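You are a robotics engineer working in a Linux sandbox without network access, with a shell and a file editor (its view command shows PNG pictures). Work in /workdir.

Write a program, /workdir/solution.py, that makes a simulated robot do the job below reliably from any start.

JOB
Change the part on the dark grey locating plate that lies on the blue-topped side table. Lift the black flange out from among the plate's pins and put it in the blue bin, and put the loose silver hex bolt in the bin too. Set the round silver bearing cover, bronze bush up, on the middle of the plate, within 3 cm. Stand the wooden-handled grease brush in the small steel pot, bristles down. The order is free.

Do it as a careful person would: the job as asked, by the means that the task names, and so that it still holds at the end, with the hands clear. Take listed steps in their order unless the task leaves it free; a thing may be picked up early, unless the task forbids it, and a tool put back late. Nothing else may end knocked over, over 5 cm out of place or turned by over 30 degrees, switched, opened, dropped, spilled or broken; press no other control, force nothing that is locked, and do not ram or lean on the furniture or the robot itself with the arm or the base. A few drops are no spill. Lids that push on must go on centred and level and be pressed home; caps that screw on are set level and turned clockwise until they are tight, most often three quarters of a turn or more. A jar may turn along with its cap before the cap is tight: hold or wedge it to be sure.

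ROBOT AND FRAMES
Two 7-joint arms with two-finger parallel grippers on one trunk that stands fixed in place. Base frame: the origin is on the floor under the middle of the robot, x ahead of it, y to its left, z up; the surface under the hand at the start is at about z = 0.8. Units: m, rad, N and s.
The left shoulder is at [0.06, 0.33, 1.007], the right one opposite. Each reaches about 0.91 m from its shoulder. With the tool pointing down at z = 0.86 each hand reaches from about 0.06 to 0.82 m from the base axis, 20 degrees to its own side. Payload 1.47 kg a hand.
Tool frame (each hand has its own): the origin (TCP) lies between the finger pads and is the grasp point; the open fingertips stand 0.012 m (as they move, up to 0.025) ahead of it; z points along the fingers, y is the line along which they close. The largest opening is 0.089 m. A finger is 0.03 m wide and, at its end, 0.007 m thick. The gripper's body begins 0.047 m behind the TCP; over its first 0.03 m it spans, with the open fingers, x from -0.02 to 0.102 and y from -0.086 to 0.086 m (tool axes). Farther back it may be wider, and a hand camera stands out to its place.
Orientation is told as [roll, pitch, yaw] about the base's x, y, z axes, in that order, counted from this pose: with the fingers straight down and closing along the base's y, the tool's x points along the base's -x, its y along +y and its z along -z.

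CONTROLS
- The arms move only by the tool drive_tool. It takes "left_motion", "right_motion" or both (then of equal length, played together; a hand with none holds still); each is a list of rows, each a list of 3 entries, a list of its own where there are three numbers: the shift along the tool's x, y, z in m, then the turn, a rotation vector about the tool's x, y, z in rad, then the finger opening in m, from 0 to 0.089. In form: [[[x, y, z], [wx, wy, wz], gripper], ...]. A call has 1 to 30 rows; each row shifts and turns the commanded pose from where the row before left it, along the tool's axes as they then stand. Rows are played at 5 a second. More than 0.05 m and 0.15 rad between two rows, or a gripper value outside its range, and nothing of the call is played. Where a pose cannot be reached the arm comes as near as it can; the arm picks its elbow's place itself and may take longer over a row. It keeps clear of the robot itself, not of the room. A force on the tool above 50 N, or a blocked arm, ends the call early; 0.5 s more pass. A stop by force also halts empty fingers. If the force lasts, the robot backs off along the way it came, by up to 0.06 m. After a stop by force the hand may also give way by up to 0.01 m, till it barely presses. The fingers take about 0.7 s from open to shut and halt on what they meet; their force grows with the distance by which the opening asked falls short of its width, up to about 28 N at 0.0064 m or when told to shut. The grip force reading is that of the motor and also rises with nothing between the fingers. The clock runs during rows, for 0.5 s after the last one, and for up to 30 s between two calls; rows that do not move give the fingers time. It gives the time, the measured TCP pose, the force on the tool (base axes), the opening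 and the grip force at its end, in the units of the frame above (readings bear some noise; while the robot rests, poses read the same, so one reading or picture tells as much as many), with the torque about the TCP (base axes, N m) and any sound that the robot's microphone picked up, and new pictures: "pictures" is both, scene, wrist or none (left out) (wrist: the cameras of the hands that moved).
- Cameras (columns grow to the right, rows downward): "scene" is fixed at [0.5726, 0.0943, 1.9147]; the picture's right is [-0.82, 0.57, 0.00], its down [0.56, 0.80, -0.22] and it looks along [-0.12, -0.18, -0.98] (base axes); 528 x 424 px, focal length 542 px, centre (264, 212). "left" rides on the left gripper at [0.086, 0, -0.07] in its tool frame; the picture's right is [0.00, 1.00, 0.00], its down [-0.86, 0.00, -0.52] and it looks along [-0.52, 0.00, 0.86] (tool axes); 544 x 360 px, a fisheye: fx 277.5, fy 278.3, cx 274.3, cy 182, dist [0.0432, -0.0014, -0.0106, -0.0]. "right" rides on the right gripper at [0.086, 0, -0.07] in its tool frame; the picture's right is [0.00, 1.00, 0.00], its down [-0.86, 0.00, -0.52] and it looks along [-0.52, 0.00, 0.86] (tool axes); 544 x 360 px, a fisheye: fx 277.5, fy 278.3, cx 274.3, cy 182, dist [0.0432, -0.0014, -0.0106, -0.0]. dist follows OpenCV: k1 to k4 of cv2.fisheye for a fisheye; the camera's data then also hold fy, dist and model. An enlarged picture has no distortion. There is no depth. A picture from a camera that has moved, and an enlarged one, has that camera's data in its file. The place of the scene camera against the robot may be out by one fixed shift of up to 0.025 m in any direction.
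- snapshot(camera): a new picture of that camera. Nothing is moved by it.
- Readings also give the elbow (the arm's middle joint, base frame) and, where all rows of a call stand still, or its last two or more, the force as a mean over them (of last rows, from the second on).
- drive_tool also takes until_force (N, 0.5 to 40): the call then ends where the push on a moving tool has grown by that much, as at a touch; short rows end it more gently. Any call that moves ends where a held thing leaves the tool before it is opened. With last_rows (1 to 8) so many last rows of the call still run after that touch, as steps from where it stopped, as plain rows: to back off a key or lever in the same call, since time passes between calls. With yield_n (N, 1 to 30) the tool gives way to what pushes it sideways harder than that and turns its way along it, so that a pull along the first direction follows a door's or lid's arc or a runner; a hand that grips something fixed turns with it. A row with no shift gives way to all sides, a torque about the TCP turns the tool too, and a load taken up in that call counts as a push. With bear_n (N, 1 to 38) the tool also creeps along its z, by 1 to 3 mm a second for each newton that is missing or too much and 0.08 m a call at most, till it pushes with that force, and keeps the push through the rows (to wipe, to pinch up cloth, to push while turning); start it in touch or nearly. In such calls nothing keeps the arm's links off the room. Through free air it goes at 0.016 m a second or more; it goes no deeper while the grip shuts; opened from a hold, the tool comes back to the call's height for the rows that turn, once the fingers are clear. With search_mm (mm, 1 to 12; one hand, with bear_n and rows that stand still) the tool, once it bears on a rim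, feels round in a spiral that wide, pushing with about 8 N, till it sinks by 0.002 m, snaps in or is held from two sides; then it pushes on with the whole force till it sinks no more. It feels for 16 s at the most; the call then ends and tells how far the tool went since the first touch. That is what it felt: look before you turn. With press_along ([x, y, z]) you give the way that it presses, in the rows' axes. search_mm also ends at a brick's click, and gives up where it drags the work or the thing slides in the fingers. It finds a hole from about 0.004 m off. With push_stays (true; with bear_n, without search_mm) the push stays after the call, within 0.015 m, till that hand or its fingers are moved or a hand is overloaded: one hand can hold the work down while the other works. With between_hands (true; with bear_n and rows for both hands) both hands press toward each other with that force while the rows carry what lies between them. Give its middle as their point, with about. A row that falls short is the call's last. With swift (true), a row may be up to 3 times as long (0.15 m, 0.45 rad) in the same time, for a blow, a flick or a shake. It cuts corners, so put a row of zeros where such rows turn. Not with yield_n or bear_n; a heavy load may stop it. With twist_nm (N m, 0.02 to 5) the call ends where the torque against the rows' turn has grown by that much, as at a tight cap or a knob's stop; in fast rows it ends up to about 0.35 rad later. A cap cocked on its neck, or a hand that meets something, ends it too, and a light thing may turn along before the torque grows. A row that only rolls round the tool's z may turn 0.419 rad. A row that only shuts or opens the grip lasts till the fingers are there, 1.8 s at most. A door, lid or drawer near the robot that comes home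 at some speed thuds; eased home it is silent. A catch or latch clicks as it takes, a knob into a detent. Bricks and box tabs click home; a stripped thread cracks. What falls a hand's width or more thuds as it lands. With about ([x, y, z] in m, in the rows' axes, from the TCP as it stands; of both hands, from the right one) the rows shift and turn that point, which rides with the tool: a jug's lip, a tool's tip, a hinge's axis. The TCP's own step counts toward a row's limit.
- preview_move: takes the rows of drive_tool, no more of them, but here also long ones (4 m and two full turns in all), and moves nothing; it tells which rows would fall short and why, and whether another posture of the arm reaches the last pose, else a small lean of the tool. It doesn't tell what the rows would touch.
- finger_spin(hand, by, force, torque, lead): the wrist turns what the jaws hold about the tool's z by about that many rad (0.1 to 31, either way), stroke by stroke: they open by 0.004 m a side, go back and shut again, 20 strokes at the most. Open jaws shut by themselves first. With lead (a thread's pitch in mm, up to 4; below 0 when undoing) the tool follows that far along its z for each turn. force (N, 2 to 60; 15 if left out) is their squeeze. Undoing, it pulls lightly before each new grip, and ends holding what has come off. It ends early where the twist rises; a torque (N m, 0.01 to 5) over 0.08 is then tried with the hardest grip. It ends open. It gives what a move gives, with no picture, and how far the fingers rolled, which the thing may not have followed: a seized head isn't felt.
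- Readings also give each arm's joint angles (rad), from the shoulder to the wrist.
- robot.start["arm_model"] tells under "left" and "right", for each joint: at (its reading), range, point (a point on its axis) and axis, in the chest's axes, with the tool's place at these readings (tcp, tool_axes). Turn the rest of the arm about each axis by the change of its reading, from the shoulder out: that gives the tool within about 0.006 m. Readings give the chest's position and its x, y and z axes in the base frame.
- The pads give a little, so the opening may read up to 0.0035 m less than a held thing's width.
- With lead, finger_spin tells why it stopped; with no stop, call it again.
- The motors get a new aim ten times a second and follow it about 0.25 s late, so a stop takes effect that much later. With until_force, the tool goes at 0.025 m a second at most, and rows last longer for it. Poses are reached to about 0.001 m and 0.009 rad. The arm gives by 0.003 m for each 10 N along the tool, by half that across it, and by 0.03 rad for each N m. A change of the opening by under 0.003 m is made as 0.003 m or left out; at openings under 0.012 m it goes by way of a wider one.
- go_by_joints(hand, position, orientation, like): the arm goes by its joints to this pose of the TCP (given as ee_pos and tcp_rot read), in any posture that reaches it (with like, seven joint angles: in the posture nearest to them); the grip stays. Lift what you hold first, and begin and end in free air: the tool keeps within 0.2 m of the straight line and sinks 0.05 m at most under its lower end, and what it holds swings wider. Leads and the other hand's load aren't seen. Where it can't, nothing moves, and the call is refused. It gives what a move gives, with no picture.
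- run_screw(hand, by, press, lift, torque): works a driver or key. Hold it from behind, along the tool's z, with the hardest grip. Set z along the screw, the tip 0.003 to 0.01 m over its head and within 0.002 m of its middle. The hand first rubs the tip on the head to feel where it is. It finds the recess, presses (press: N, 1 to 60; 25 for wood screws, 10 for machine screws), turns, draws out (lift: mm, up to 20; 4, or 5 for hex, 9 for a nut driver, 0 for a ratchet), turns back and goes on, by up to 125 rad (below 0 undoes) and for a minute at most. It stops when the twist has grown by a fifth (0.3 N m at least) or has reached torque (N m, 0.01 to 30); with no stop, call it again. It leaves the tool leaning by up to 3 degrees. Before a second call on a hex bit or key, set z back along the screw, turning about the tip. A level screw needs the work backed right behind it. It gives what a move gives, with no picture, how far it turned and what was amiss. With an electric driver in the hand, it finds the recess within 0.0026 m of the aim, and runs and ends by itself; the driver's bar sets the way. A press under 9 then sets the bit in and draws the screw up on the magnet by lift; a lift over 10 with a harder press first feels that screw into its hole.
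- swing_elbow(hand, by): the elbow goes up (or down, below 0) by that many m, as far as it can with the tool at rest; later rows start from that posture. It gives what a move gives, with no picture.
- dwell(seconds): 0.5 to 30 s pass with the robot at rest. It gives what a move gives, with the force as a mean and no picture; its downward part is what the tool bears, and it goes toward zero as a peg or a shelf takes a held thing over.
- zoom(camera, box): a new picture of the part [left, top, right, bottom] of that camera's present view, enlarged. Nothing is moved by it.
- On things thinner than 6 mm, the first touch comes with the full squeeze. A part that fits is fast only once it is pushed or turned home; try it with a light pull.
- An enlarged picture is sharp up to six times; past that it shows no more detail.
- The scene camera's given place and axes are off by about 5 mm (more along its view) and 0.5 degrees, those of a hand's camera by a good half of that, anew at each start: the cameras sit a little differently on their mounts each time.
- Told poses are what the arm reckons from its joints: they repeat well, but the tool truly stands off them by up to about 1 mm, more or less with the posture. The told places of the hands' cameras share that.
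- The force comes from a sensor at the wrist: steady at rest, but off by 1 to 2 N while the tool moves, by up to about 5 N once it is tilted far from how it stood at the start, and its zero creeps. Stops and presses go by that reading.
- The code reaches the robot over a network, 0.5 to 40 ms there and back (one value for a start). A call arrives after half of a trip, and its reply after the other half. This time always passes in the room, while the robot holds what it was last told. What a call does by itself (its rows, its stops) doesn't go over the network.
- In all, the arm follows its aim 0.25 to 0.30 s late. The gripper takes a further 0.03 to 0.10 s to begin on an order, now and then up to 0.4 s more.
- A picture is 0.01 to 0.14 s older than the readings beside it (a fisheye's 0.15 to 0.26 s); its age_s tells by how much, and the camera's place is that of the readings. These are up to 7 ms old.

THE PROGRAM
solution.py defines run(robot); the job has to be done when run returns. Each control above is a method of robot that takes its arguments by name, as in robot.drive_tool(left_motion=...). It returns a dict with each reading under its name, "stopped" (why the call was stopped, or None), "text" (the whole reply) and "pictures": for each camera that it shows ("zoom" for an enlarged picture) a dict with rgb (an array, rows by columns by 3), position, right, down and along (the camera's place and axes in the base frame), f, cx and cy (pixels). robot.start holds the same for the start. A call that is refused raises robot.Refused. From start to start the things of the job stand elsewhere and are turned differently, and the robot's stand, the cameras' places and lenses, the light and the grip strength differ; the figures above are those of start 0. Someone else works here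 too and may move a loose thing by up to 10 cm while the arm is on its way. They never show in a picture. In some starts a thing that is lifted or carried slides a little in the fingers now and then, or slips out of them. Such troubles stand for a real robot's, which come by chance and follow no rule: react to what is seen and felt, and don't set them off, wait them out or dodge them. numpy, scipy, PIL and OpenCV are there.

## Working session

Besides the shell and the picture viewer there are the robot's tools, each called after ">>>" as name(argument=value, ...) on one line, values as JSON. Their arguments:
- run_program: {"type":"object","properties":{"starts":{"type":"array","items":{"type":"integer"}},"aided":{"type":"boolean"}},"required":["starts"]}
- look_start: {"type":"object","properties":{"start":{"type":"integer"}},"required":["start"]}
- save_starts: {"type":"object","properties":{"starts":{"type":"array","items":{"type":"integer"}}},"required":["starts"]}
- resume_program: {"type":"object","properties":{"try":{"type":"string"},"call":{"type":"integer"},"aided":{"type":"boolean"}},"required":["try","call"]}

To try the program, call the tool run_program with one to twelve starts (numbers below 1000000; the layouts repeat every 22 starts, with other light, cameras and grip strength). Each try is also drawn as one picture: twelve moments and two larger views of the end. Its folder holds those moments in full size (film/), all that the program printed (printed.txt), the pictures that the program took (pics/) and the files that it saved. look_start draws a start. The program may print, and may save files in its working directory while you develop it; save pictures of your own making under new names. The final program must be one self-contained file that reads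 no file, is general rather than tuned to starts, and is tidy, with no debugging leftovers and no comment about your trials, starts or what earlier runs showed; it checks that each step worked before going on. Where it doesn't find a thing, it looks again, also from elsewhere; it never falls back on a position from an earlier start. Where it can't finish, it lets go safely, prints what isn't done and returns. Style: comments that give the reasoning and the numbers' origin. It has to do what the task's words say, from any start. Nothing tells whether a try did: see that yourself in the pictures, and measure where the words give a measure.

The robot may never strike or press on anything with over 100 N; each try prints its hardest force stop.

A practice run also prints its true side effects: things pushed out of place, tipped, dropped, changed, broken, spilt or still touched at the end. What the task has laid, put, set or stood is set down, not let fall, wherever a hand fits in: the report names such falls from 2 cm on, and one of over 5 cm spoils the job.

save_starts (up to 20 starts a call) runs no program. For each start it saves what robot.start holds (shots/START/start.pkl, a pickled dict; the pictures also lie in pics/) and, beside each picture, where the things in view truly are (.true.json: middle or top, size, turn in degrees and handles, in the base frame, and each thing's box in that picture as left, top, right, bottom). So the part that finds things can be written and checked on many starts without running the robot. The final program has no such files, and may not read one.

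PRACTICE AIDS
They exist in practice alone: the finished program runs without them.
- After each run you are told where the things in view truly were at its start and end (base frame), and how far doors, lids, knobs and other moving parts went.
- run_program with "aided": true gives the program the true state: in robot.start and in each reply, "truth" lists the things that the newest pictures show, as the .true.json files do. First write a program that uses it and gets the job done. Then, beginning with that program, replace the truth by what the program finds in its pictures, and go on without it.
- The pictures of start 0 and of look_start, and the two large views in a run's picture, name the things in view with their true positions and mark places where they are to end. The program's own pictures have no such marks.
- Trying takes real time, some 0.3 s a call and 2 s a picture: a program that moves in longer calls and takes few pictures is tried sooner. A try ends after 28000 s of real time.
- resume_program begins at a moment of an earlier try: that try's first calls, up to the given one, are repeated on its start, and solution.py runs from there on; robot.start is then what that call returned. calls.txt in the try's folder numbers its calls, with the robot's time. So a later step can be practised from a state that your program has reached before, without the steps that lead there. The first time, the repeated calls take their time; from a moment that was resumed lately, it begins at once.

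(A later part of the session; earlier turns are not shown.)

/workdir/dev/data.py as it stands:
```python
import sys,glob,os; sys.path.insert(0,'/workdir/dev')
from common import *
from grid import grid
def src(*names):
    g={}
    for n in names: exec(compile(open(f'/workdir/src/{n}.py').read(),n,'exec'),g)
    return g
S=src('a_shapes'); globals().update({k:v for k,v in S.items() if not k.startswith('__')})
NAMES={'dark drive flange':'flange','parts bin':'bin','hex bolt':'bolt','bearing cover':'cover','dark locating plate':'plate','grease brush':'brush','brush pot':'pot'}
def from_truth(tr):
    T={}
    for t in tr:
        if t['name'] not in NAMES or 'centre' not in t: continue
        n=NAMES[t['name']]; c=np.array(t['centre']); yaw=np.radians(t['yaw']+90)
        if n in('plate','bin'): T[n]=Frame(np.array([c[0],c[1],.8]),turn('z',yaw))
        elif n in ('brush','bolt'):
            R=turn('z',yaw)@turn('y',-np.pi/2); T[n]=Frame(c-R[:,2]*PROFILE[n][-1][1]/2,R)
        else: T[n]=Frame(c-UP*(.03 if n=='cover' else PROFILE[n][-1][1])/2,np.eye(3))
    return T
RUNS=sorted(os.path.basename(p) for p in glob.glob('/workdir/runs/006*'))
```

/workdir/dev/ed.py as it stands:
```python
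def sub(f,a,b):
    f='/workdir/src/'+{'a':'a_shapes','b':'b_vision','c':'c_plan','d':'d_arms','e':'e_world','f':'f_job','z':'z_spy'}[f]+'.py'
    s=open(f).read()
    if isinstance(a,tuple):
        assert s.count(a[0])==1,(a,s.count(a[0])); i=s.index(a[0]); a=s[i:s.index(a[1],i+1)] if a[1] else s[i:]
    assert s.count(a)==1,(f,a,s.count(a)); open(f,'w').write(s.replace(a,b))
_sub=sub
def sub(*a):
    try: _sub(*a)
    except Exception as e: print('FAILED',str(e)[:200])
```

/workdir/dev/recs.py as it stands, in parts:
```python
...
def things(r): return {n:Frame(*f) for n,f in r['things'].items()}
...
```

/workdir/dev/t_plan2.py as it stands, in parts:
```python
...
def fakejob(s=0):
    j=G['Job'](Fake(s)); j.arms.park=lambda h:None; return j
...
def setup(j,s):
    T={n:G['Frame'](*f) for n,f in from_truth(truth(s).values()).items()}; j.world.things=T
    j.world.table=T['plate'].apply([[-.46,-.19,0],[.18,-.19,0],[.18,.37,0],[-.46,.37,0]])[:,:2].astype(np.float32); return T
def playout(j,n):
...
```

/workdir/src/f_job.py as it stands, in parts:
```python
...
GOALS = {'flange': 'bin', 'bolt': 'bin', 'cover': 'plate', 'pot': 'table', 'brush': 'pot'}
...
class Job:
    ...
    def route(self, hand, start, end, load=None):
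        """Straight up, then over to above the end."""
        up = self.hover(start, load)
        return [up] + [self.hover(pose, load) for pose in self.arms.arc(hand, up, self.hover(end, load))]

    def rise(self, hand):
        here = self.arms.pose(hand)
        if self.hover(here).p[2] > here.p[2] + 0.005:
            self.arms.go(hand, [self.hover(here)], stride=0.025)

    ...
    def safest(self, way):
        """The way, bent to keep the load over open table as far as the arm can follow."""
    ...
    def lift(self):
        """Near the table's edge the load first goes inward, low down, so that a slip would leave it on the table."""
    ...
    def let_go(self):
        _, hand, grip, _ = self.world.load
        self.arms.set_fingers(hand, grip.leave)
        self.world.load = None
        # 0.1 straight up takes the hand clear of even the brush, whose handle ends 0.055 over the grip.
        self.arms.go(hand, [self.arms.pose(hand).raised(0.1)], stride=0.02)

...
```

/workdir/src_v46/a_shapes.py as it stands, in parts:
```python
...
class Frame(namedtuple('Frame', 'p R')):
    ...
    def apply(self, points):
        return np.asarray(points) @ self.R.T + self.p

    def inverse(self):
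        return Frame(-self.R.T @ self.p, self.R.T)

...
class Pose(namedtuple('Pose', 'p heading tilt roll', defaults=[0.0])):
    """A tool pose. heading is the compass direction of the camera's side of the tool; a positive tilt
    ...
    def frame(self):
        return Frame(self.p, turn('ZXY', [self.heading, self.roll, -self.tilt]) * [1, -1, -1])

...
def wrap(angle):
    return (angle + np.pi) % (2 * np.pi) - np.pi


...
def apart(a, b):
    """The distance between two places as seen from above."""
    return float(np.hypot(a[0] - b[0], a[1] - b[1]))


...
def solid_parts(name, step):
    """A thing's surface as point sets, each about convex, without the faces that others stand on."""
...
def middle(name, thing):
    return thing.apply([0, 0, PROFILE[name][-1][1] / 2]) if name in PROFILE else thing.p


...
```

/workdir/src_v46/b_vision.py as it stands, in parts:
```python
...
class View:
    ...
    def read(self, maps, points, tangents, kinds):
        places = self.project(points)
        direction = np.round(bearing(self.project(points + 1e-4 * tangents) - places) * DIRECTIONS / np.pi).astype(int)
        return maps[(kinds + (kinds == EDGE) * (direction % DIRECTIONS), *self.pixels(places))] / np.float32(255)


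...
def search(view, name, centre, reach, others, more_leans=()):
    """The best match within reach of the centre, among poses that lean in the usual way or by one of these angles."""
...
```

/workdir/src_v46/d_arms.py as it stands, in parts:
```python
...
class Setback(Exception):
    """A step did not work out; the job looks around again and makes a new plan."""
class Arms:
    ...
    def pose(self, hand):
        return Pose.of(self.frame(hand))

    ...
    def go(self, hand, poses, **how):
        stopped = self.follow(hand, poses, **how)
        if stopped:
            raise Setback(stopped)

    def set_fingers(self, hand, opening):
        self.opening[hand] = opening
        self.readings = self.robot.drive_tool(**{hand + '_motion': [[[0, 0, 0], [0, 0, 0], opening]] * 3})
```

View /workdir/view/a.png

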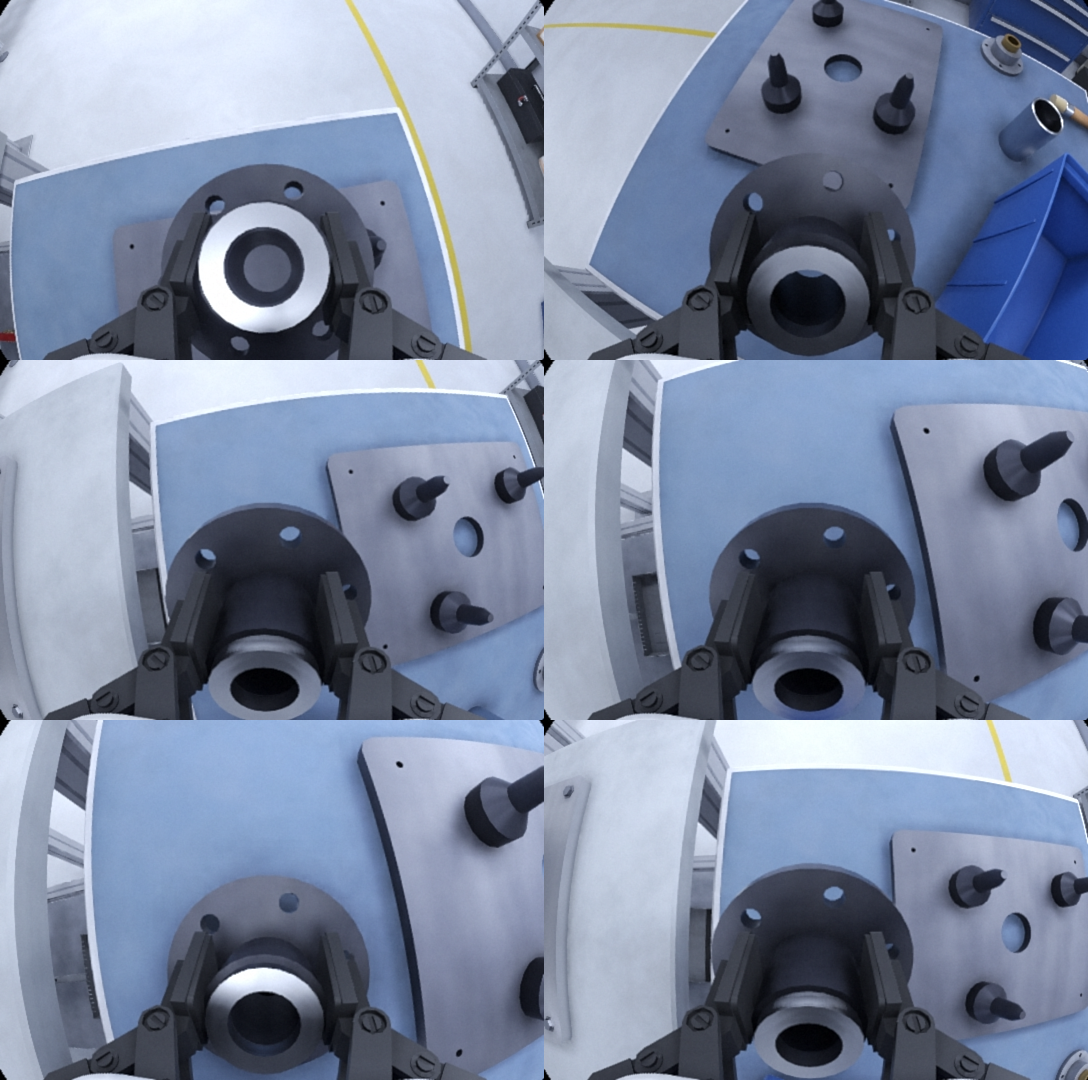

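```bash
cd /workdir && for r in 029_start42 032_start6 029_start110 029_start121; do echo == $r; grep -A3 'left the tool' runs/$r/log.txt | grep -v SETBACK | cut -c1-200; done; cd dev; cat t_plan2.py | head -40
```

```text
== 029_start42
111 195.6 stop stopped in row 29 (left hand): the held thing left the tool; the commanded pose is now the [([0.6767, 0.1622, 0.9738], [0.1, -0.2, 0.3], 0.0083)]
111 195.6 heard thud
118 202.7 survey pla 2 bin 1 fla 2 cov 2 pot 1 bru 1 bol 3 missing [] []
119 202.7 PLAN bolt  left room 10 h-13 t0 r0 [0.69  0.149 0.826] -> left room 10 h0 t0 r0 [0.401 0.103 0.83 ]
121 215.1 look left bolt pla 2 bin 1 fla 2 cov 2 pot 1 bru 1 bol 1
--
127 227.5 stop stopped in row 8 (left hand): the held thing left the tool; the commanded pose is now the  [([0.6873, 0.1488, 0.9651], [0.0, 0.6, 0.9], 0.0)]
135 235.5 survey pla 2 bin 1 fla 2 cov 2 pot 1 bru 1 missing ['bolt'] [('bolt', [0.674, 0.152, 0.824], 0)]
143 253.2 survey pla 2 bin 1 fla 2 cov 2 pot 1 bru 1 bol 427!! missing [] []
== 032_start6
 37  72.5 stop stopped in row 3 (right hand): the held thing left the tool; the commanded pose is now the [([0.6265, -0.2206, 0.9541], [0.3, -0.1, 0.0], 0.0)]
 37  72.5 heard thud
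 45  81.1 survey pla 1 bin 4 fla 4 cov 1 pot 0 bru 1 missing ['bolt'] [('bolt', [0.594, -0.226, 0.815], 115)]
== 029_start110
120 225.3 stop stopped in row 10 (right hand): the held thing left the tool; the commanded pose is now th [([0.3244, 0.1215, 0.9727], [0.0, 0.1, 0.2], 0.0)]
120 225.3 heard thud
127 233.7 survey pla 2 bin 2 fla 2 cov 2 pot 1 bru 1 bol 4 missing [] []
128 233.7 PLAN cover  right room 20 h20 t20 r0 [ 0.495 -0.151  0.838] -> right room 20 h20 t20 r0 [ 0.731 -0.052  0.851]
130 243.6 look right cover pla 2 bin 2 fla 2 cov 1 pot 1 bru 1 bol 4
== 029_start121
 32  68.5 stop stopped in row 11 (right hand): the held thing left the tool; the commanded pose is now th [([0.5065, -0.0596, 1.0013], [0.0, -0.1, 0.0], 0.0)]
 39  76.7 survey pla 2 bin 3 fla 2 cov 2 pot 1 bru 2 bol 3 missing [] []
 40  76.7 PLAN flange  left room 20 h-50 t8 r0 [ 0.519 -0.054  0.854] -> left room 8 h0 t8 r0 [0.53  0.137 0.857]
 42  89.4 look left flange pla 2 bin 3 fla 0 cov 2 pot 1 bru 1 bol 2
--
 53 105.6 stop stopped in row 3 (left hand): the held thing left the tool; the commanded pose is now the  [([0.5245, -0.0189, 1.0159], [0.0, 0.1, 0.5], 0.0)]
 53 105.6 heard thud
 60 114.1 survey pla 2 bin 3 fla 2 cov 2 pot 1 bru 1 bol 2 missing [] []
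 61 114.1 PLAN flange  left room 20 h-60 t8 r0 [ 0.515 -0.05   0.854] -> left room 8 h0 t8 r0 [0.53  0.137 0.857]
 63 126.8 look left flange pla 2 bin 3 fla 1 cov 1 pot 1 bru 1 bol 2
from data import *
import time
G=src('a_shapes','b_vision','c_plan','d_arms','e_world','f_job')
class Fake:
    Refused=KeyError
    def __init__(s,n): s.start=load(n)
    def preview_move(s,**k): return {'text':''}
def fakejob(s=0):
    j=G['Job'](Fake(s)); j.arms.park=lambda h:None; return j
def opt(o): return '%s %.0f h%.0f t%.0f r%.0f'%(o.hand[0],o.room*1000,*np.degrees(o.pose[1:]))
def setup(j,s):
    T={n:G['Frame'](*f) for n,f in from_truth(truth(s).values()).items()}; j.world.things=T
    j.world.table=T['plate'].apply([[-.46,-.19,0],[.18,-.19,0],[.18,.37,0],[-.46,.37,0]])[:,:2].astype(np.float32); return T
def playout(j,n):
    T=j.world.things; o=[]; j.staged=set()
    for k in range(3):
        try: p=j.plan(n)
        except G['Setback']: o.append(n+' NOPLAN'); break
        o.append('%s%s %s>%s'%(n[:3],'*' if p.staged else '',opt(p.pick),opt(p.put)[2:])); T[n]=p.put.pose.frame@G['as_gripped'](n,p.grip,p.pick.pose.frame,T[n])
        if not p.staged:
            if n in('flange','bolt'): o[-1]+=' x%.0f'%(1000*T['bin'].inverse().apply(G['middle'](n,T[n]))[0])
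            break
        j.staged.add(n)
    return o
if __name__=='__main__':
    j=fakejob()
    for s in range(22):
        setup(j,s); t0=time.time()
        if len(j.world.things)<7: setup(j,s+22)
        if len(j.world.things)<7: print(s,'incomplete'); continue
        print(s,' | '.join(x for n in ('flange','bolt') for x in playout(j,n)),'%.0fs'%(time.time()-t0))
```

```bash
cd /workdir/dev && cat > /tmp/e3.py <<'E'
import sys; sys.path.insert(0,'/workdir/dev')
from ed import sub
sub('f',"""        self.staged, self.hemmed_in, self.pot_home, self.bin_moved = set(), Counter(), None, False
""","""        self.staged, self.fallen, self.hemmed_in = set(), set(), Counter()
        self.pot_home, self.bin_moved = None, False
""")
sub('f',"""        if name not in things or GOALS[name] not in things:
            return False
""","""        # What has slipped and fallen into its place has not been put there; it is taken up and set down properly.
        if name in self.fallen or name not in things or GOALS[name] not in things:
            return False
""")
sub('f',"""        _, hand, grip, _ = self.world.load
        self.arms.set_fingers(hand, grip.leave)
        self.world.load = None
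""","""        name, hand, grip, _ = self.world.load
        self.arms.set_fingers(hand, grip.leave)
        self.world.load = None
        self.fallen.discard(name)
""")
sub('f',"""        _, hand, grip, _ = self.world.load
        self.arms.set_fingers(hand, 0.0)    # a stop""","""        name, hand, grip, _ = self.world.load
        self.arms.set_fingers(hand, 0.0)    # a stop""")
sub('f',"""            self.let_go()
        self.world.load = None

    # -- the whole""","""            self.let_go()
        if self.world.load:
            self.world.load = None
            self.fallen.add(name)

    # -- the whole""")
sub('f',"was not seen in its place","was not set down and seen in its place")
sub('z',"POT_HOME=None\n","POT_HOME=None; FALLEN=['flange']\n")
sub('z',"Job.__init__=_init2","    if r.start.get('time_s',0)>1: j.fallen=set(FALLEN)\nJob.__init__=_init2")
E
python /tmp/e3.py
cat > t_mc9.py <<'E'
# things fallen into the bin: is there a plan to take them up again?
from t_plan2 import *
g=G; j=fakejob(); j.look_from_above=lambda p:None; j.world.look=lambda h:None; j.make_room=lambda n:None
for s in range(int(sys.argv[1]),22,2):
    T0=setup(j,s)
    if len(T0)<7: T0=setup(j,s+22)
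    if len(T0)<7: continue
    rng=np.random.default_rng(s); box=T0['bin']; T0=dict(T0)
    def inside(n,f):
        P=box.inverse().apply(f.apply(np.vstack(solid_parts(n,.004))))
        return (np.abs(P[:,1])<.069).all() and (P[:,0]<.112).all() and (P[:,0]>-.11).all()
    for kind in sys.argv[2].split(','):
        for k in range(3):
            T=j.world.things=dict(T0)
            while True:
                p=box.apply([rng.uniform(-.11,.11),rng.uniform(-.07,.07),0]); a=rng.uniform(-np.pi,np.pi)
                if kind=='bolt':
                    n='bolt'; T['flange']=g['resting']('flange',box.apply([.03,0,0]),0,T,0); f=g['resting'](n,p,a,T,np.pi/2)
                    if g['gap_to']({n:f},T['flange'].p[None])[0]<.058: continue
                else: n='flange'; f=g['resting'](n,p,a,T,0 if kind=='up' else 2.17)
                if inside(n,f): break
            T[n]=f; rel=box.inverse()@f
            print(s,kind,g['middle'](n,rel)[:2].round(3),'%.0f'%np.degrees(g['bearing'](rel.axis)),' | '.join(playout(j,n)),flush=True)
E
(timeout 550 python t_mc9.py 0 up,side,bolt > /tmp/m0.txt & timeout 550 python t_mc9.py 1 up,side,bolt > /tmp/m1.txt; wait); cat /tmp/m0.txt /tmp/m1.txt > /tmp/m.txt; for k in up side bolt; do echo $k $(grep " $k " /tmp/m.txt | grep -c NOPLAN) of $(grep -c "^[0-9]* $k " /tmp/m.txt); done; grep ' up ' /tmp/m.txt | head -40
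```

```text
up 1 of 63
side 50 of 63
bolt 57 of 63
0 up [-0.044 -0.011] 0 fla l 14 h-80 t8 r0>8 h-50 t8 r0 x38
0 up [0.049 0.004] 0 fla r 2 h40 t14 r0>6 h50 t14 r0 x38
0 up [-0.031  0.01 ] 0 fla r 14 h80 t8 r0>8 h40 t8 r0 x38
2 up [0.035 0.009] 0 fla l 10 h-120 t14 r0>8 h-40 t14 r0 x30
2 up [-0.035  0.003] 0 fla l 8 h-40 t8 r0>8 h-40 t8 r0 x30
2 up [0.026 0.001] 0 fla r 8 h60 t8 r0>8 h50 t8 r0 x38
4 up [-0.    -0.001] 0 fla l 8 h-30 t8 r0>8 h-30 t8 r0 x30
4 up [-0.047  0.   ] 0 fla l 8 h-30 t8 r0>8 h-30 t8 r0 x30
4 up [-0.03   0.007] 0 fla l 10 h-50 t8 r0>8 h-30 t8 r0 x30
6 up [-0.018  0.006] 0 fla l 10 h-70 t8 r0>8 h-40 t8 r0 x38
6 up [-0.002 -0.003] 0 fla l 10 h90 t8 r0>8 h-40 t8 r0 x38
6 up [ 0.046 -0.007] 0 fla r 6 h140 t14 r0>6 h50 t14 r0 x30
8 up [0.002 0.009] 0 fla l 14 h-60 t8 r0>8 h-30 t8 r0 x30
8 up [ 0.024 -0.006] 0 fla l 8 h70 t8 r0>8 h-30 t8 r0 x30
8 up [-0.021 -0.002] 0 fla l 8 h-30 t8 r0>8 h-30 t8 r0 x30
12 up [-0.01  -0.004] 0 fla l 10 h-20 t8 r0>8 h20 t8 r0 x30
12 up [ 0.022 -0.011] 0 fla l 10 h-40 t8 r0>8 h20 t8 r0 x30
12 up [0.008 0.008] 0 fla l 6 h-10 t8 r0>8 h20 t8 r0 x30
14 up [-0.007  0.011] 0 fla l 14 h-110 t8 r0>8 h20 t8 r0 x30
14 up [0.043 0.009] 0 fla l 6 h-160 t20 r0>6 h-70 t20 r0 x22
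14 up [ 0.016 -0.005] 0 fla r 10 h50 t8 r0>8 h20 t8 r0 x30
16 up [ 0.015 -0.01 ] 0 fla r 14 h150 t8 r0>8 h30 t8 r0 x30
16 up [-0.044  0.009] 0 fla l 14 h-20 t8 r0>8 h-60 t8 r0 x38
16 up [0.028 0.012] 0 fla l 10 h-50 t14 r0>6 h-60 t14 r0 x38
18 up [0.032 0.011] 0 fla l 10 h50 t14 r0>8 h40 t14 r0 x22
18 up [0.033 0.01 ] 0 fla l 8 h50 t14 r0>8 h40 t14 r0 x22
18 up [0.043 0.005] 0 fla l 6 h40 t14 r0>8 h40 t14 r0 x22
20 up [-0.048 -0.005] 0 fla l 10 h-70 t8 r0>8 h-50 t8 r0 x30
20 up [ 0.005 -0.013] 0 fla l 14 h-80 t8 r0>8 h-50 t8 r0 x30
20 up [0.026 0.007] 0 fla r 10 h50 t14 r0>8 h50 t14 r0 x38
1 up [-0.048 -0.002] 0 fla l 8 h-20 t8 r0>8 h30 t8 r0 x38
1 up [0.002 0.002] 0 fla l 8 h20 t8 r0>8 h30 t8 r0 x38
1 up [-0.035  0.006] 0 fla l 6 h-20 t8 r0>8 h30 t8 r0 x38
3 up [-0.015  0.012] 0 fla l 14 h-20 t8 r0>8 h20 t8 r0 x38
3 up [-0.045 -0.001] 0 fla l 8 h10 t8 r0>8 h20 t8 r0 x38
3 up [0.041 0.009] 0 fla l 8 h-70 t14 r0>8 h20 t14 r0 x30
5 up [ 0.044 -0.007] 0 fla* l 6 h0 t20 r0>20 h0 t20 r0 | fla l 20 h-40 t8 r0>8 h0 t8 r0 x38
5 up [0.002 0.001] 0 fla l 8 h-10 t8 r0>8 h0 t8 r0 x38
5 up [ 0.041 -0.005] 0 fla r 6 h0 t14 r0>8 h90 t14 r0 x38
7 up [-0.054 -0.008] 0 fla l 10 h-30 t8 r0>8 h10 t8 r0 x38
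```

```bash
cd /workdir/dev && cat > /tmp/e4.py <<'E'
import sys; sys.path.insert(0,'/workdir/dev')
from ed import sub
sub('f',"""        # What has slipped and fallen into its place has not been put there; it is taken up and set down properly.
        if name in self.fallen or name not in things or GOALS[name] not in things:
            return False
""","""        if name not in things or GOALS[name] not in things:
            return False
        # What has slipped and fallen into its place has not been put there. It is taken
        # up and set down properly, unless even a close look shows no room for the hand.
        if name in self.fallen and self.hemmed_in[name] < 2:
            return False
""")
sub('f',"""        del self.world.things[name]
        self.lift()
""","""        del self.world.things[name], self.hemmed_in[name]
        self.lift()
""")
sub('f',"""was not set down and seen in its place ({GOALS[name]}).')""","""was not seen in its place ({GOALS[name]}).')
    for name in job.fallen:
        print(f'Not done: the {name} slipped out of the fingers and could not be set down anew.')""")
E
python /tmp/e4.py; cd .. && ./build.sh z_spy.py; python -c "
from collections import Counter
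c=Counter(); del c['x']; print('ok')"
```

```text
1916 ../solution.py
ok
```

>>> resume_program(try="046_start232", call=37)

```text
start 232: the program ran to its end; ended at 483 s after 220 calls; force stops 0; side effects: none; picture: runs/047_start232/film.png
truly, at the start (base frame, m): dark drive flange middle [0.73, -0.05, 0.846], turned -90.0 degrees; parts bin middle [0.465, 0.218, 0.862], turned -18.0 degrees; hex bolt middle [0.326, -0.007, 0.807], turned -90.0 degrees; bearing cover middle [0.465, -0.194, 0.815], turned -43.0 degrees; dark locating plate middle [0.73, -0.05, 0.846], turned -90.0 degrees; grease brush middle [0.31, -0.155, 0.811], turned -90.0 degrees; brush pot top [0.535, 0.019, 0.804], turned -33.0 degrees; bronze bush of cover one middle [0.465, -0.194, 0.834], slid to 0.0 (shut 0.0, open 0.014); brush pot middle [0.535, 0.019, 0.84], turned -33.0 degrees
truly, at the end (base frame, m): dark drive flange middle [0.474, 0.247, 0.836], turned -25.0 degrees; parts bin middle [0.465, 0.218, 0.862], turned -18.0 degrees; hex bolt middle [0.444, 0.155, 0.811], turned 142.0 degrees; bearing cover middle [0.73, -0.049, 0.829], turned -9.0 degrees; dark locating plate middle [0.73, -0.05, 0.846], turned -90.0 degrees; grease brush middle [0.537, 0.018, 0.886], turned 140.0 degrees; brush pot top [0.535, 0.019, 0.804], turned -33.0 degrees
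truly, parts that move: bronze bush of cover one slides from 0 (shut) to 14 (open) mm: 0 at the start, 0 to 0 on the way, 0 at the end
Setback: stopped in row 5 (right hand): the held thing left the tool
Setback: stopped in row 6 (right hand): the held thing left the tool
Setback: stopped in row 11 (right hand): the held thing left the tool
Setback: stopped in row 5 (right hand): the held thing left the tool
```

```bash
cd /workdir && grep -v fingers runs/047_start232/log.txt | cut -c1-190 | head -36; grep -B1 -A1 'left the tool' runs/047_start232/log.txt | grep -v SETBACK | cut -c1-200
```

```text
  0  87.6 resumed ['stopped', 'text', 'time_s', 'left_ee_pos', 'left_tcp_rot', 'left_force', 'left_moment', 'left_width', 'left_grip_force', 'left_joint angles', 'left_elbow', 'right_ee_pos'
 13 107.4 survey pla@[ 0.695 -0.051  0.8  ] bin@[0.435 0.214 0.8  ] fla@[0.434 0.19  0.836] cov@[ 0.439 -0.192  0.815] pot@[0.506 0.018 0.84 ] bru@[ 0.285 -0.155  0.812] bol@[ 0.299 -0.008  
 21 127.6 survey pla@[ 0.731 -0.047  0.8  ] bin@[0.468 0.224 0.8  ] fla@[0.464 0.199 0.836] cov@[ 0.466 -0.191  0.815] pot@[0.537 0.022 0.84 ] bru@[ 0.311 -0.151  0.812] bol@[ 0.326 -0.002  
 22 127.6 PLAN flange  left room 10 h-20 t8 r0 [0.47  0.197 0.857] -> left room 8 h20 t8 r0 [0.483 0.254 0.857]
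 24 138.1 look left flange bin@[0.465 0.219 0.8  ] fla@[0.463 0.194 0.836]
 26 141.6 look left flange 
 28 145.3   follow flange None (360, 544, 3)
 32 145.3   follow flange None (848, 1056, 3)
 32 145.3 look left flange 
 35 150.3 look left None  [-0.009  0.     0.032] 0.0462
 36 150.3   put False left room 10 h20 t11 r0 [0.478 0.249 0.868]
 40 154.5 look left bin  [-0.009  0.     0.032] 0.0462
 42 160.9 look left bin  [-0.01   0.     0.033] 0.0462
 43 164.2 stop stopped in row 10 (left hand): the force on the tool changed by as much as was asked; the  [([0.4782, 0.2487, 0.8738], [-0.2, 0.4, -11.8], 0.0462)]
 44 164.2   follow bin None (360, 544, 3)
 48 164.2 look left bin  [-0.01   0.     0.034] 0.0462
 48 164.2   put False left room 8 h20 t12 r0 [0.477 0.248 0.871]
 50 169.8 DONE flange
 56 174.8 survey fla@[0.476 0.253 0.836] missing [] []
 57 174.8 PLAN bolt  right room 20 h351 t0 r0 [ 0.321 -0.005  0.826] -> right room 10 h60 t0 r0 [0.441 0.148 0.83 ]
 59 191.4 look right bolt 
 61 196.3 look right bolt 
 63 200.3 look right bolt bol@[ 0.325 -0.006  0.808]
 65 204.2 stop stopped in row 5 (right hand): the held thing left the tool; the commanded pose is now the [([0.3712, -0.0234, 0.8469], [-0.3, -0.1, 0.3], 0.0)]
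 65 204.2 SETBACK in transfer stopped in row 5 (right hand): the held thing left the tool; the commanded pose is now the measured one
 73 213.9 survey bol@[ 0.329 -0.007  0.808] missing [] []
 74 213.9 PLAN bolt  right room 20 h348 t0 r0 [ 0.324 -0.006  0.826] -> right room 10 h60 t0 r0 [0.441 0.148 0.83 ]
 76 229.5 look right bolt 
 78 234.5 look right bolt 
 80 238.4 look right bolt bol@[ 0.328 -0.011  0.808]
 83 243.8 look right None  [0.004 0.    0.019] 0.01
 84 243.8   put False right room 10 h60 t0 r0 [0.441 0.149 0.831]
 87 247.5 look right bin fla@[0.474 0.248 0.836] [0.004 0.    0.019] 0.01
 89 254.1   follow bin None (360, 544, 3)
 93 254.1 look right bin  [0.004 0.    0.019] 0.01
 94 257.9 stop stopped in row 10 (right hand): the force on the tool changed by as much as was asked; the [([0.4413, 0.1502, 0.8309], [-0.1, 0.0, 1.0], 0.01)]
 64 202.7   fingers 0.0 0.01 [0.1, 0.0, 0.2] Pose(p=array([ 0.3209, -0.0052,  0.8265]), heading=np.float64(-0.13258665357579336), tilt=np.float64(0.0020000090000097392), roll=np.float64(0.002999993999
 65 204.2 stop stopped in row 5 (right hand): the held thing left the tool; the commanded pose is now the [([0.3712, -0.0234, 0.8469], [-0.3, -0.1, 0.3], 0.0)]
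 66 205.3   fingers 0.0 0.0 [-0.5, -0.1, 0.4] Pose(p=array([ 0.3713, -0.0235,  0.8469]), heading=np.float64(-0.13258665357579336), tilt=np.float64(0.0020000090000097392), roll=np.float64(0.00299999399
--
116 294.0   fingers 0.0 0.0522 [-1.0, 0.7, 0.6] Pose(p=array([ 0.4659, -0.1939,  0.8373]), heading=np.float64(0.3518918492974601), tilt=np.float64(0.35800065637311473), roll=np.float64(-0.001873198846
117 295.8 stop stopped in row 6 (right hand): the held thing left the tool; the commanded pose is now the [([0.4802, -0.1151, 0.864], [-0.5, 0.1, 0.2], 0.0)]
118 296.9   fingers 0.0 0.0 [-0.6, 0.1, 0.3] Pose(p=array([ 0.4801, -0.1152,  0.864 ]), heading=np.float64(0.3495926535897934), tilt=np.float64(0.35599999999999987), roll=np.float64(0.0))
--
136 330.5   put False right room 20 h20 t20 r0 [ 0.731 -0.047  0.849]
138 334.6 stop stopped in row 11 (right hand): the held thing left the tool; the commanded pose is now th [([0.7101, -0.0722, 0.98], [-0.5, 0.1, 0.2], 0.0)]
138 334.6 heard thud
139 335.7   fingers 0.0 0.0 [-0.4, 0.0, 0.1] Pose(p=array([ 0.71  , -0.0723,  0.9799]), heading=np.float64(0.3692633982500124), tilt=np.float64(0.3420006318991873), roll=np.float64(0.00188417147127917
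--
153 363.9   fingers 0.0 0.0522 [-1.6, -0.3, 2.0] Pose(p=array([ 0.6713, -0.1046,  0.8517]), heading=np.float64(-0.5235926535897932), tilt=np.float64(0.3479999999999999), roll=np.float64(2.220446049250
154 365.6 stop stopped in row 5 (right hand): the held thing left the tool; the commanded pose is now the [([0.6715, -0.1046, 0.9284], [-0.8, 0.3, 0.7], 0.0)]
155 366.7   fingers 0.0 0.0 [-0.9, 0.5, 0.6] Pose(p=array([ 0.6714, -0.1046,  0.9283]), heading=np.float64(-0.5225667760816936), tilt=np.float64(0.3490014460497715), roll=np.float64(0.0028191449282457
```

```bash
cd /workdir && python - <<'E'
import glob,re
for f in sorted(glob.glob('/workdir/runs/0[1-4]*/log.txt')):
    L=open(f).read().splitlines(); cur=None; out=[]
    slips=sum('left the tool' in l and ' stop ' in l for l in L)
    for l in L:
        if 'PLAN' in l:
            cur=None
            if 'PLAN flange' in l:
                m=re.search(r' t(-?\d+) .*?\[(.*?)\]',l); cur=['t%s z%s:'%(m.group(1),m.group(2).split()[2][2:])]; out.append(cur)
        elif cur is not None:
            m=re.search(r'look .*\[([-0-9. ]+)\] ([0-9.]+)$',l)
            if m: v=[float(x) for x in m.group(1).split()]; cur.append('%.0f,%.0f'%(v[0]*1000,v[2]*1000)); w=m.group(2)
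            if ' stop ' in l and 'left the tool' in l: cur.append('LOST')
    o=[' '.join(c) for c in out if len(c)>1]
    if o: print(f.split('/')[-2][:3]+'_'+f.split('start')[1][:-8],'s%d'%slips,w,' | '.join(o)[:170])
E
```

```text
011_27 s0 0.0464 t14 z868: -10,18 -11,19 -10,18 -10,18
011_42 s2 0.0465 t42 z856: -7,12 -9,13 -10,14 -10,14 -10,14 -10,14 -10,14 | t8 z854: -9,20 -9,20 -9,20 -8,20
011_43 s0 0.0475 t20 z856: -2,10 -2,11 -2,11 -2,11 | t8 z854: -9,19 -9,19 -9,19 -9,19
011_44 s0 0.0476 t27 z857: -3,10 -4,10 -4,10 -3,10 | t8 z854: -7,18 -8,19 -8,19 -8,19
011_46 s0 0.0473 t27 z856: -2,8 -2,8 -2,8 -2,8 | t8 z855: -7,19 -8,18 -8,19 -8,19
011_47 s2 0.0464 t27 z856: -5,12 -6,11 -6,11 -6,11 | t8 z854: -8,19 -8,20 -8,26 -9,27
011_51 s0 0.0464 t14 z868: -10,18 -9,18 -10,18 -10,18
011_52 s0 0.0464 t27 z856: -2,9 -2,10 -2,9 -1,9 | t8 z854: -8,21 -8,21 -8,21 -8,21
011_53 s0 0.0475 t50 z855: -4,7 -4,7 -5,10 -22,2 -22,2 -8,11 | t8 z854: -8,19 -8,19 -8,19 -7,19
011_58 s1 0.0464 t14 z868: -9,20 -9,20 -9,20 -9,20
011_59 s0 0.0464 t27 z856: -2,9 -3,9 -2,8 -2,9 | t8 z854: -8,22 -8,22 -8,22 -8,22
011_61 s0 0.0481 t27 z856: -2,8 -1,7 -1,7 -1,7 | t8 z854: -8,21 -8,21 -8,21 -7,20
012_53 s0 0.0475 t50 z855: -5,9 -5,9 -5,9 -4,10 | t14 z854: -10,19 -11,18 -10,18 -10,18
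012_67 s0 0.0464 t42 z856: -3,9 -3,9 -11,14 -13,15 -14,17 -13,14 | t8 z854: -7,19 -8,25 -8,25 -8,25
012_70 s3 0.0464 t27 z856: -3,10 -3,10 -5,11 -5,12 | t8 z854: LOST | t8 z854: -8,19 -8,19 -8,19 -7,19
012_72 s0 0.0477 t8 z868: -8,20 -8,19 -8,19 -8,20
012_76 s0 0.048 t27 z856: -2,9 -3,9 -2,8 -3,9 | t8 z854: -8,20 -8,20 -8,20 -8,19
012_77 s2 0.0463 t27 z856: -1,9 -3,12 -4,12 -4,13 | t8 z854: -8,21 -8,21 -8,21 -8,21
012_78 s0 0.0479 t27 z856: -1,7 -2,8 -2,8 -1,7 | t8 z854: -8,19 -8,19 -8,19 -8,19
012_79 s1 0.0464 t27 z856: -3,9 -4,9 -4,9 -4,9 | t8 z854: -8,21 -8,21 -8,21 -8,21
012_82 s0 0.0463 t42 z856: -4,10 -4,10 -4,11 -5,12 | t8 z854: -7,20 -7,19 -7,19 -7,19
012_84 s0 0.0464 t42 z856: -5,11 -5,11 -5,11 -4,11 | t8 z854: -8,24 -8,24 -8,24 -8,24
012_85 s0 0.0464 t14 z868: -11,19 -11,20 -11,19 -10,19
012_86 s0 0.0477 t42 z856: -3,9 -3,9 -3,9 -3,9 | t8 z854: -9,21 -9,20 -9,21 -9,20
013_110 s2 0.0464 t8 z868: -7,19 -8,23 -7,27 -7,27
013_111 s2 0.0467 t27 z856: -2,9 -2,8 -2,8 -2,9 | t8 z854: -9,21 -8,20 -8,20 -8,20
013_112 s1 0.0468 t50 z855: -3,8 -3,8 -3,9 -3,9 | t14 z854: -11,20 -10,19 -10,19 -10,19
013_113 s0 0.0463 t27 z856: -3,9 -4,9 -3,9 -3,9 | t8 z854: -8,21 -8,21 -8,21 -8,21
013_114 s0 0.0475 t42 z856: -4,9 -4,9 -4,9 -4,9 | t8 z854: -8,19 -8,19 -8,19 -8,19
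013_115 s0 0.0462 t14 z868: -11,21 -11,21 -11,21 -11,21
013_116 s0 0.0465 t14 z868: -11,25 -12,29 -11,32 -12,34
013_117 s0 0.0464 t14 z868: -11,20 -12,20 -11,19 -11,20
013_118 s1 0.0463 t14 z868: LOST | t20 z868: -12,17 -13,19 -14,20 -14,20
013_119 s0 0.0464 t50 z855: -3,7 -2,7 -3,7 -3,8 | t14 z854: -11,21 -12,21 -11,21 -11,21
013_120 s1 0.0465 t42 z856: -4,9 -5,10 -5,10 -5,10 | t8 z854: -8,20 -9,23 -8,22 -9,22
013_121 s5 0.0463 t42 z858: LOST | t42 z856: -14,21 LOST | t27 z856: -2,12 -3,13 -3,13 -3,13 | t8 z854: -8,21 -9,21 -9,21 -9,21
014_122 s1 0.0467 t20 z868: -13,18 -12,18 -12,18 -12,18
014_123 s0 0.0464 t14 z868: -9,20 -10,20 -10,20 -9,20
014_124 s0 0.0468 t14 z868: -9,18 -10,18 -10,18 -10,18
014_125 s0 0.0468 t34 z856: -3,8 -3,8 -3,8 -3,8 | t8 z854: -8,19 -8,22 -9,23 -8,23
014_126 s1 0.048 t27 z856: -3,9 LOST
014_127 s2 0.0464 t27 z856: -2,8 -3,8 -2,8 -1,8 | t8 z854: -9,20 -8,20 -9,21 -9,20
014_128 s2 0.0464 t42 z856: -4,9 -3,9 -4,9 -4,10 | t8 z854: LOST | t8 z854: -8,22 -8,22 -8,22 -8,23
014_129 s4 0.0465 t27 z856: LOST | t42 z856: LOST | t34 z856: -3,8 LOST | t20 z859: -0,17 -0,16 -0,16 -0,16
014_130 s0 0.0468 t14 z868: -11,19 -12,20 -13,20 -13,20
014_131 s1 0.0462 t20 z856: -3,9 -6,16 -7,19 -7,19 | t8 z854: -8,20 -8,19 -8,21 -9,25 -9,25
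014_132 s0 0.0473 t27 z856: -1,7 -1,7 -1,7 -1,8 | t8 z854: -8,19 -8,19 -8,19 -8,19
014_134 s0 0.0464 t42 z856: -4,9 -4,10 -4,10 -4,10 | t8 z854: -9,20 -9,20 -10,20 -10,20
015_126 s2 0.0464 t27 z856: -2,9 -2,10 -2,9 -2,10 | t8 z854: -8,23 -8,23 -9,29 -9,29
015_129 s5 0.0479 t50 z855: -3,7 -2,6 -2,7 -2,7 | t8 z854: -8,19 -8,19 -8,19 -8,19
015_132 s0 0.048 t20 z856: -3,11 -3,11 -3,11 -3,11 | t14 z854: -10,19 -10,19 -10,18 -10,18
015_135 s0 0.0463 t27 z856: -3,10 -3,8 -3,9 -3,8 | t8 z854: -8,22 -7,22 -8,22 -8,22
015_136 s0 0.0464 t27 z856: -1,8 -1,8 -2,8 -1,8 | t8 z854: -8,23 -8,23 -8,23 -8,23
015_137 s2 0.0464 t14 z868: -9,22 -12,32 -12,34 -13,35
015_138 s0 0.0463 t14 z868: -10,22 -10,22 -10,22 -10,22
015_139 s0 0.0473 t14 z868: -10,18 -9,17 -10,18 -9,17
015_140 s0 0.0464 t27 z856: -2,8 -4,13 -5,13 -5,14 | t8 z854: -9,28 -9,28 -9,28 -9,29
015_141 s0 0.0477 t50 z855: -4,10 -4,10 -4,10 -4,10 | t14 z854: -10,20 -10,19 -10,19 -10,19
015_142 s0 0.0464 t42 z856: -3,9 -4,10 -3,10 -3,10 | t8 z854: -7,19 -7,19 -7,19 -7,19
015_143 s2 0.0464 t27 z856: -5,14 -6,15 -6,15 -6,15 | t8 z854: LOST | t14 z854: LOST | t8 z854: -8,27 -9,28 -10,35 -10,35
016_110 s2 0.0469 t20 z868: -12,16 -12,17 -12,17 -12,17
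016_111 s0 0.0475 t42 z856: -3,8 -3,9 -3,9 -3,9 | t8 z854: -9,20 -9,20 -9,20 -9,20
016_120 s1 0.0465 t42 z856: -3,9 -4,11 -5,11 -5,11 | t8 z854: -8,20 LOST
016_121 s4 0.0463 t27 z856: -9,24 -16,38 -16,38 -16,38 | t8 z854: -7,28 -9,35 -9,36 -10,37
016_127 s1 0.0464 t27 z856: -1,8 -6,14 -5,15 -6,16 | t8 z854: -8,21 -8,24 -9,30 -10,30 -10,31
016_128 s2 0.0476 t42 z856: -4,9 -9,13 -10,14 -11,15 -10,15 | t8 z854: -8,21 -8,20 -8,20 -8,20
016_131 s3 0.0476 t20 z856: -2,10 -2,9 -2,9 -1,10 | t8 z854: -8,20 -8,20 -8,20 -8,20
016_137 s1 0.0464 t14 z868: -10,20 -10,21 -11,22 -10,22 -11,29 -10,29 -10,29
016_42 s3 0.0465 t42 z856: -5,10 LOST | t14 z868: LOST | t14 z868: -10,20 -11,22 -11,22 -13,28
016_47 s1 0.0464 t27 z856: -2,8 -7,14 -7,14 -6,14 | t8 z854: -8,21 -8,21 -9,21 -8,21
016_70 s2 0.0475 t42 z856: -6,11 LOST | t14 z868: -11,19 -11,20 -11,20 -11,20 -12,25 -12,25 -12,25 | t8 z854: -8,19 -7,19 -7,19 -7,19
016_77 s1 0.0463 t27 z856: -2,10 -5,14 -5,15 -5,15 | t8 z854: -8,22 -8,22 -8,22 -8,22
017_120 s0 0.0472 t54 z832: 4,3 4,2 5,1 22,-2
018_120 s3 0.0475 t-44 z834: -2,1 -1,2 -0,2 -4,-2 -4,-1 | t14 z854: -12,20 -12,20 -12,20 -12,20
021_144 s1 0.0464 t20 z856: LOST | t14 z868: -9,20 -9,21 -11,22 -11,22
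021_145 s0 0.0464 t27 z856: -0,8 -1,8 -0,8 -1,8 | t8 z854: -7,21 -8,21 -8,21 -7,21
021_146 s0 0.0464 t14 z868: -11,22 -11,23 -12,23 -12,23
021_147 s0 0.0464 t14 z868: -11,20 -10,20 -10,19 -10,20
021_148 s0 0.0475 t42 z856: -4,9 -4,9 -4,9 -4,9 | t8 z854: -9,18 -9,19 -9,19 -8,18
021_149 s0 0.048 t27 z856: -3,9 -2,9 -2,9 -2,9 | t8 z854: -8,20 -8,20 -8,19 -8,19
021_150 s0 0.0479 t42 z856: -3,8 -2,9 -2,9 -3,9 | t8 z854: -7,20 -7,20 -7,19 -7,19
021_151 s2 0.0476 t42 z859: LOST | t42 z856: -4,8 -4,8 -5,8 -5,9 | t8 z854: -9,21 -10,24 -10,24 -10,24
021_152 s0 0.0476 t42 z856: -3,10 -4,10 -4,10 -3,10 | t8 z854: -8,20 -7,20 -8,20 -8,20
021_153 s0 0.0475 t20 z856: -2,10 -2,10 -2,10 -1,10 | t8 z854: -8,20 -8,20 -9,20 -9,20
021_154 s2 0.0465 t27 z856: -3,12 -6,18 -15,34 -16,34 -16,34 | t8 z854: -8,30 -9,32 -8,32 -9,33
021_159 s2 0.0465 t14 z868: -10,21 -10,21 -11,21 -10,20
024_157 s7 0.0462 t27 z856: -15,34 LOST | t20 z868: -17,35 LOST | t20 z868: LOST | t20 z868: LOST | t20 z868: LOST | t20 z868: -19,37 LOST | t8 z854: -8,23 -8,23 -9,30 -9,30 -10,31
025_157 s1 0.0119 t15 z892: -3,60 -3,60 -3,60 -3,60
026_126 s0 0.012 t40 z898: -1,54 -6,53 -6,54 -6,54
027_120 s0 0.0119 t0 z894: -1,52 -0,52 1,51 1,51
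029_110 s1 0.0475 t27 z856: -3,10 -3,10 -3,10 -3,10 | t8 z854: -6,18 -8,18 -6,18 -6,18
029_121 s2 0.0463 t27 z856: -7,20 LOST | t8 z854: -8,35 LOST | t8 z854: -9,20 -9,21 -9,21 -9,21
029_128 s0 0.0476 t42 z856: -4,10 -8,13 -8,13 -9,14 | t8 z854: -7,18 -7,18 -7,18 -7,18
029_129 s3 0.0476 t27 z856: -1,10 -1,9 -1,9 -1,9 | t8 z854: LOST | t8 z854: -7,24 -8,24 -9,24 -9,24
029_131 s4 0.0476 t20 z856: LOST | t20 z856: -2,9 -2,9 -2,9 -3,9 | t8 z854: -8,20 -8,20 -8,19 -8,19
029_151 s2 0.0479 t27 z856: -3,9 -3,8 -3,9 -3,9 | t8 z854: -9,20 -9,20 -10,21 -10,21
029_154 s0 0.0465 t20 z856: -2,10 -4,15 -5,16 -5,15 | t8 z854: -7,29 -9,34 -9,34 -10,34
029_157 s2 0.0462 t27 z856: -11,28 LOST | t34 z856: -6,14 -10,19 -14,28 LOST | t8 z854: -8,21 -8,20 -8,20 -8,21
029_159 s0 0.0465 t14 z868: -11,20 -11,20 -11,21 -11,21
029_176 s2 0.0465 t20 z868: -12,17 -14,21 -14,22 -14,22
029_42 s2 0.0475 t42 z856: -3,9 -3,9 -3,8 -3,8 -2,8 -3,8 -3,9 -3,9 | t8 z854: -8,20 -9,19 -8,19 -8,19
029_70 s1 0.048 t50 z855: -3,8 -3,8 -3,8 -3,9 | t8 z854: -9,25 -8,24 -8,25 -9,24
033_6 s2 0.0465 t14 z868: LOST | t14 z868: -10,19 -10,19 -9,19 -10,19
034_6 s2 0.0469 t14 z868: -10,19 -10,19 -10,19 -9,18
047_232 s4 0.0462 t8 z857: -9,32 -9,32 -10,33 -10,34
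```

```bash
cd /workdir && cat src/z_test.py; cat src/z_only.py; cat > src/z_drop.py <<'E'
# DEV ONLY: open the fingers once per thing on the last part of the carry to its goal
_lower=Job.lower; _travel=Job.travel; _DROPPED=set(); _ST=[True]
_RNG=None
def _lower2(j,staged):
    _ST[0]=staged; return _lower(j,staged)
def _travel2(j,hand,end):
    global _RNG
    _RNG=_RNG or np.random.default_rng(int(j.robot.start['pictures']['scene']['rgb'].sum()))
    ld=j.world.load
    if not ld or _ST[0] or ld.name in _DROPPED: return _travel(j,hand,end)
    _DROPPED.add(ld.name); j.rise(hand)
    way=j.safest(j.route(hand,j.arms.pose(hand),end)); d=_RNG.uniform(0.0,.09 if ld.name=='flange' else .04)
    fine=[Pose(a.p+(b.p-a.p)*t,a.heading+wrap(b.heading-a.heading)*t,a.tilt+(b.tilt-a.tilt)*t,a.roll) for a,b in zip(way,way[1:]) for t in np.linspace(0,1,6)[1:]]
    k=next(i for i,p in enumerate(fine) if apart(p.p,end.p)<=d+1e-6)
    j.arms.go(hand,fine[:k+1],stride=.03); L('FORCED DROP',ld.name,round(d,3),j.world.things[GOALS[ld.name]].inverse().apply(middle(ld.name,j.arms.frame(hand)@ld.in_hand)).round(3))
    j.arms.set_fingers(hand,ld.grip.leave)
    raise Setback('forced drop of the '+ld.name)
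Job.lower=_lower2; Job.travel=_travel2
del GOALS['brush']
E
./build.sh "z_spy.py z_drop.py"
```

```text
def run(robot):
    import pickle
    st=dict(robot.start); print(list(st.keys()))
    class R:
        def __getattr__(s,k):
            def f(**a):
                if k=='drive_tool':
                    rows=a['left_motion']
                    for i in range(0,len(rows),4):
                        r=robot.drive_tool(left_motion=rows[i:i+4],pictures='scene'); print(k,r['time_s'],r['left_ee_pos'],r['left_force'],r['left_joint angles'],r['left_elbow'],r['stopped'],r.get('heard'))
                    return r
                r=getattr(robot,k)(**a); print(k,r['time_s'],r['left_ee_pos'],r['left_force'],r['left_joint angles'],r['stopped'],r.get('heard')); robot.snapshot(camera='scene'); robot.snapshot(camera='left'); return r
            return f
    r=R(); st['arm_model']={'left':{'point':[0,[.06,.33,0]]},'right':{'point':[0,[.06,-.33,0]]}}; r.start=st
    Arms(r).park('left')
# ---- DEV ONLY: survey only
Job.next_thing=lambda j:None
1937 ../solution.py
```

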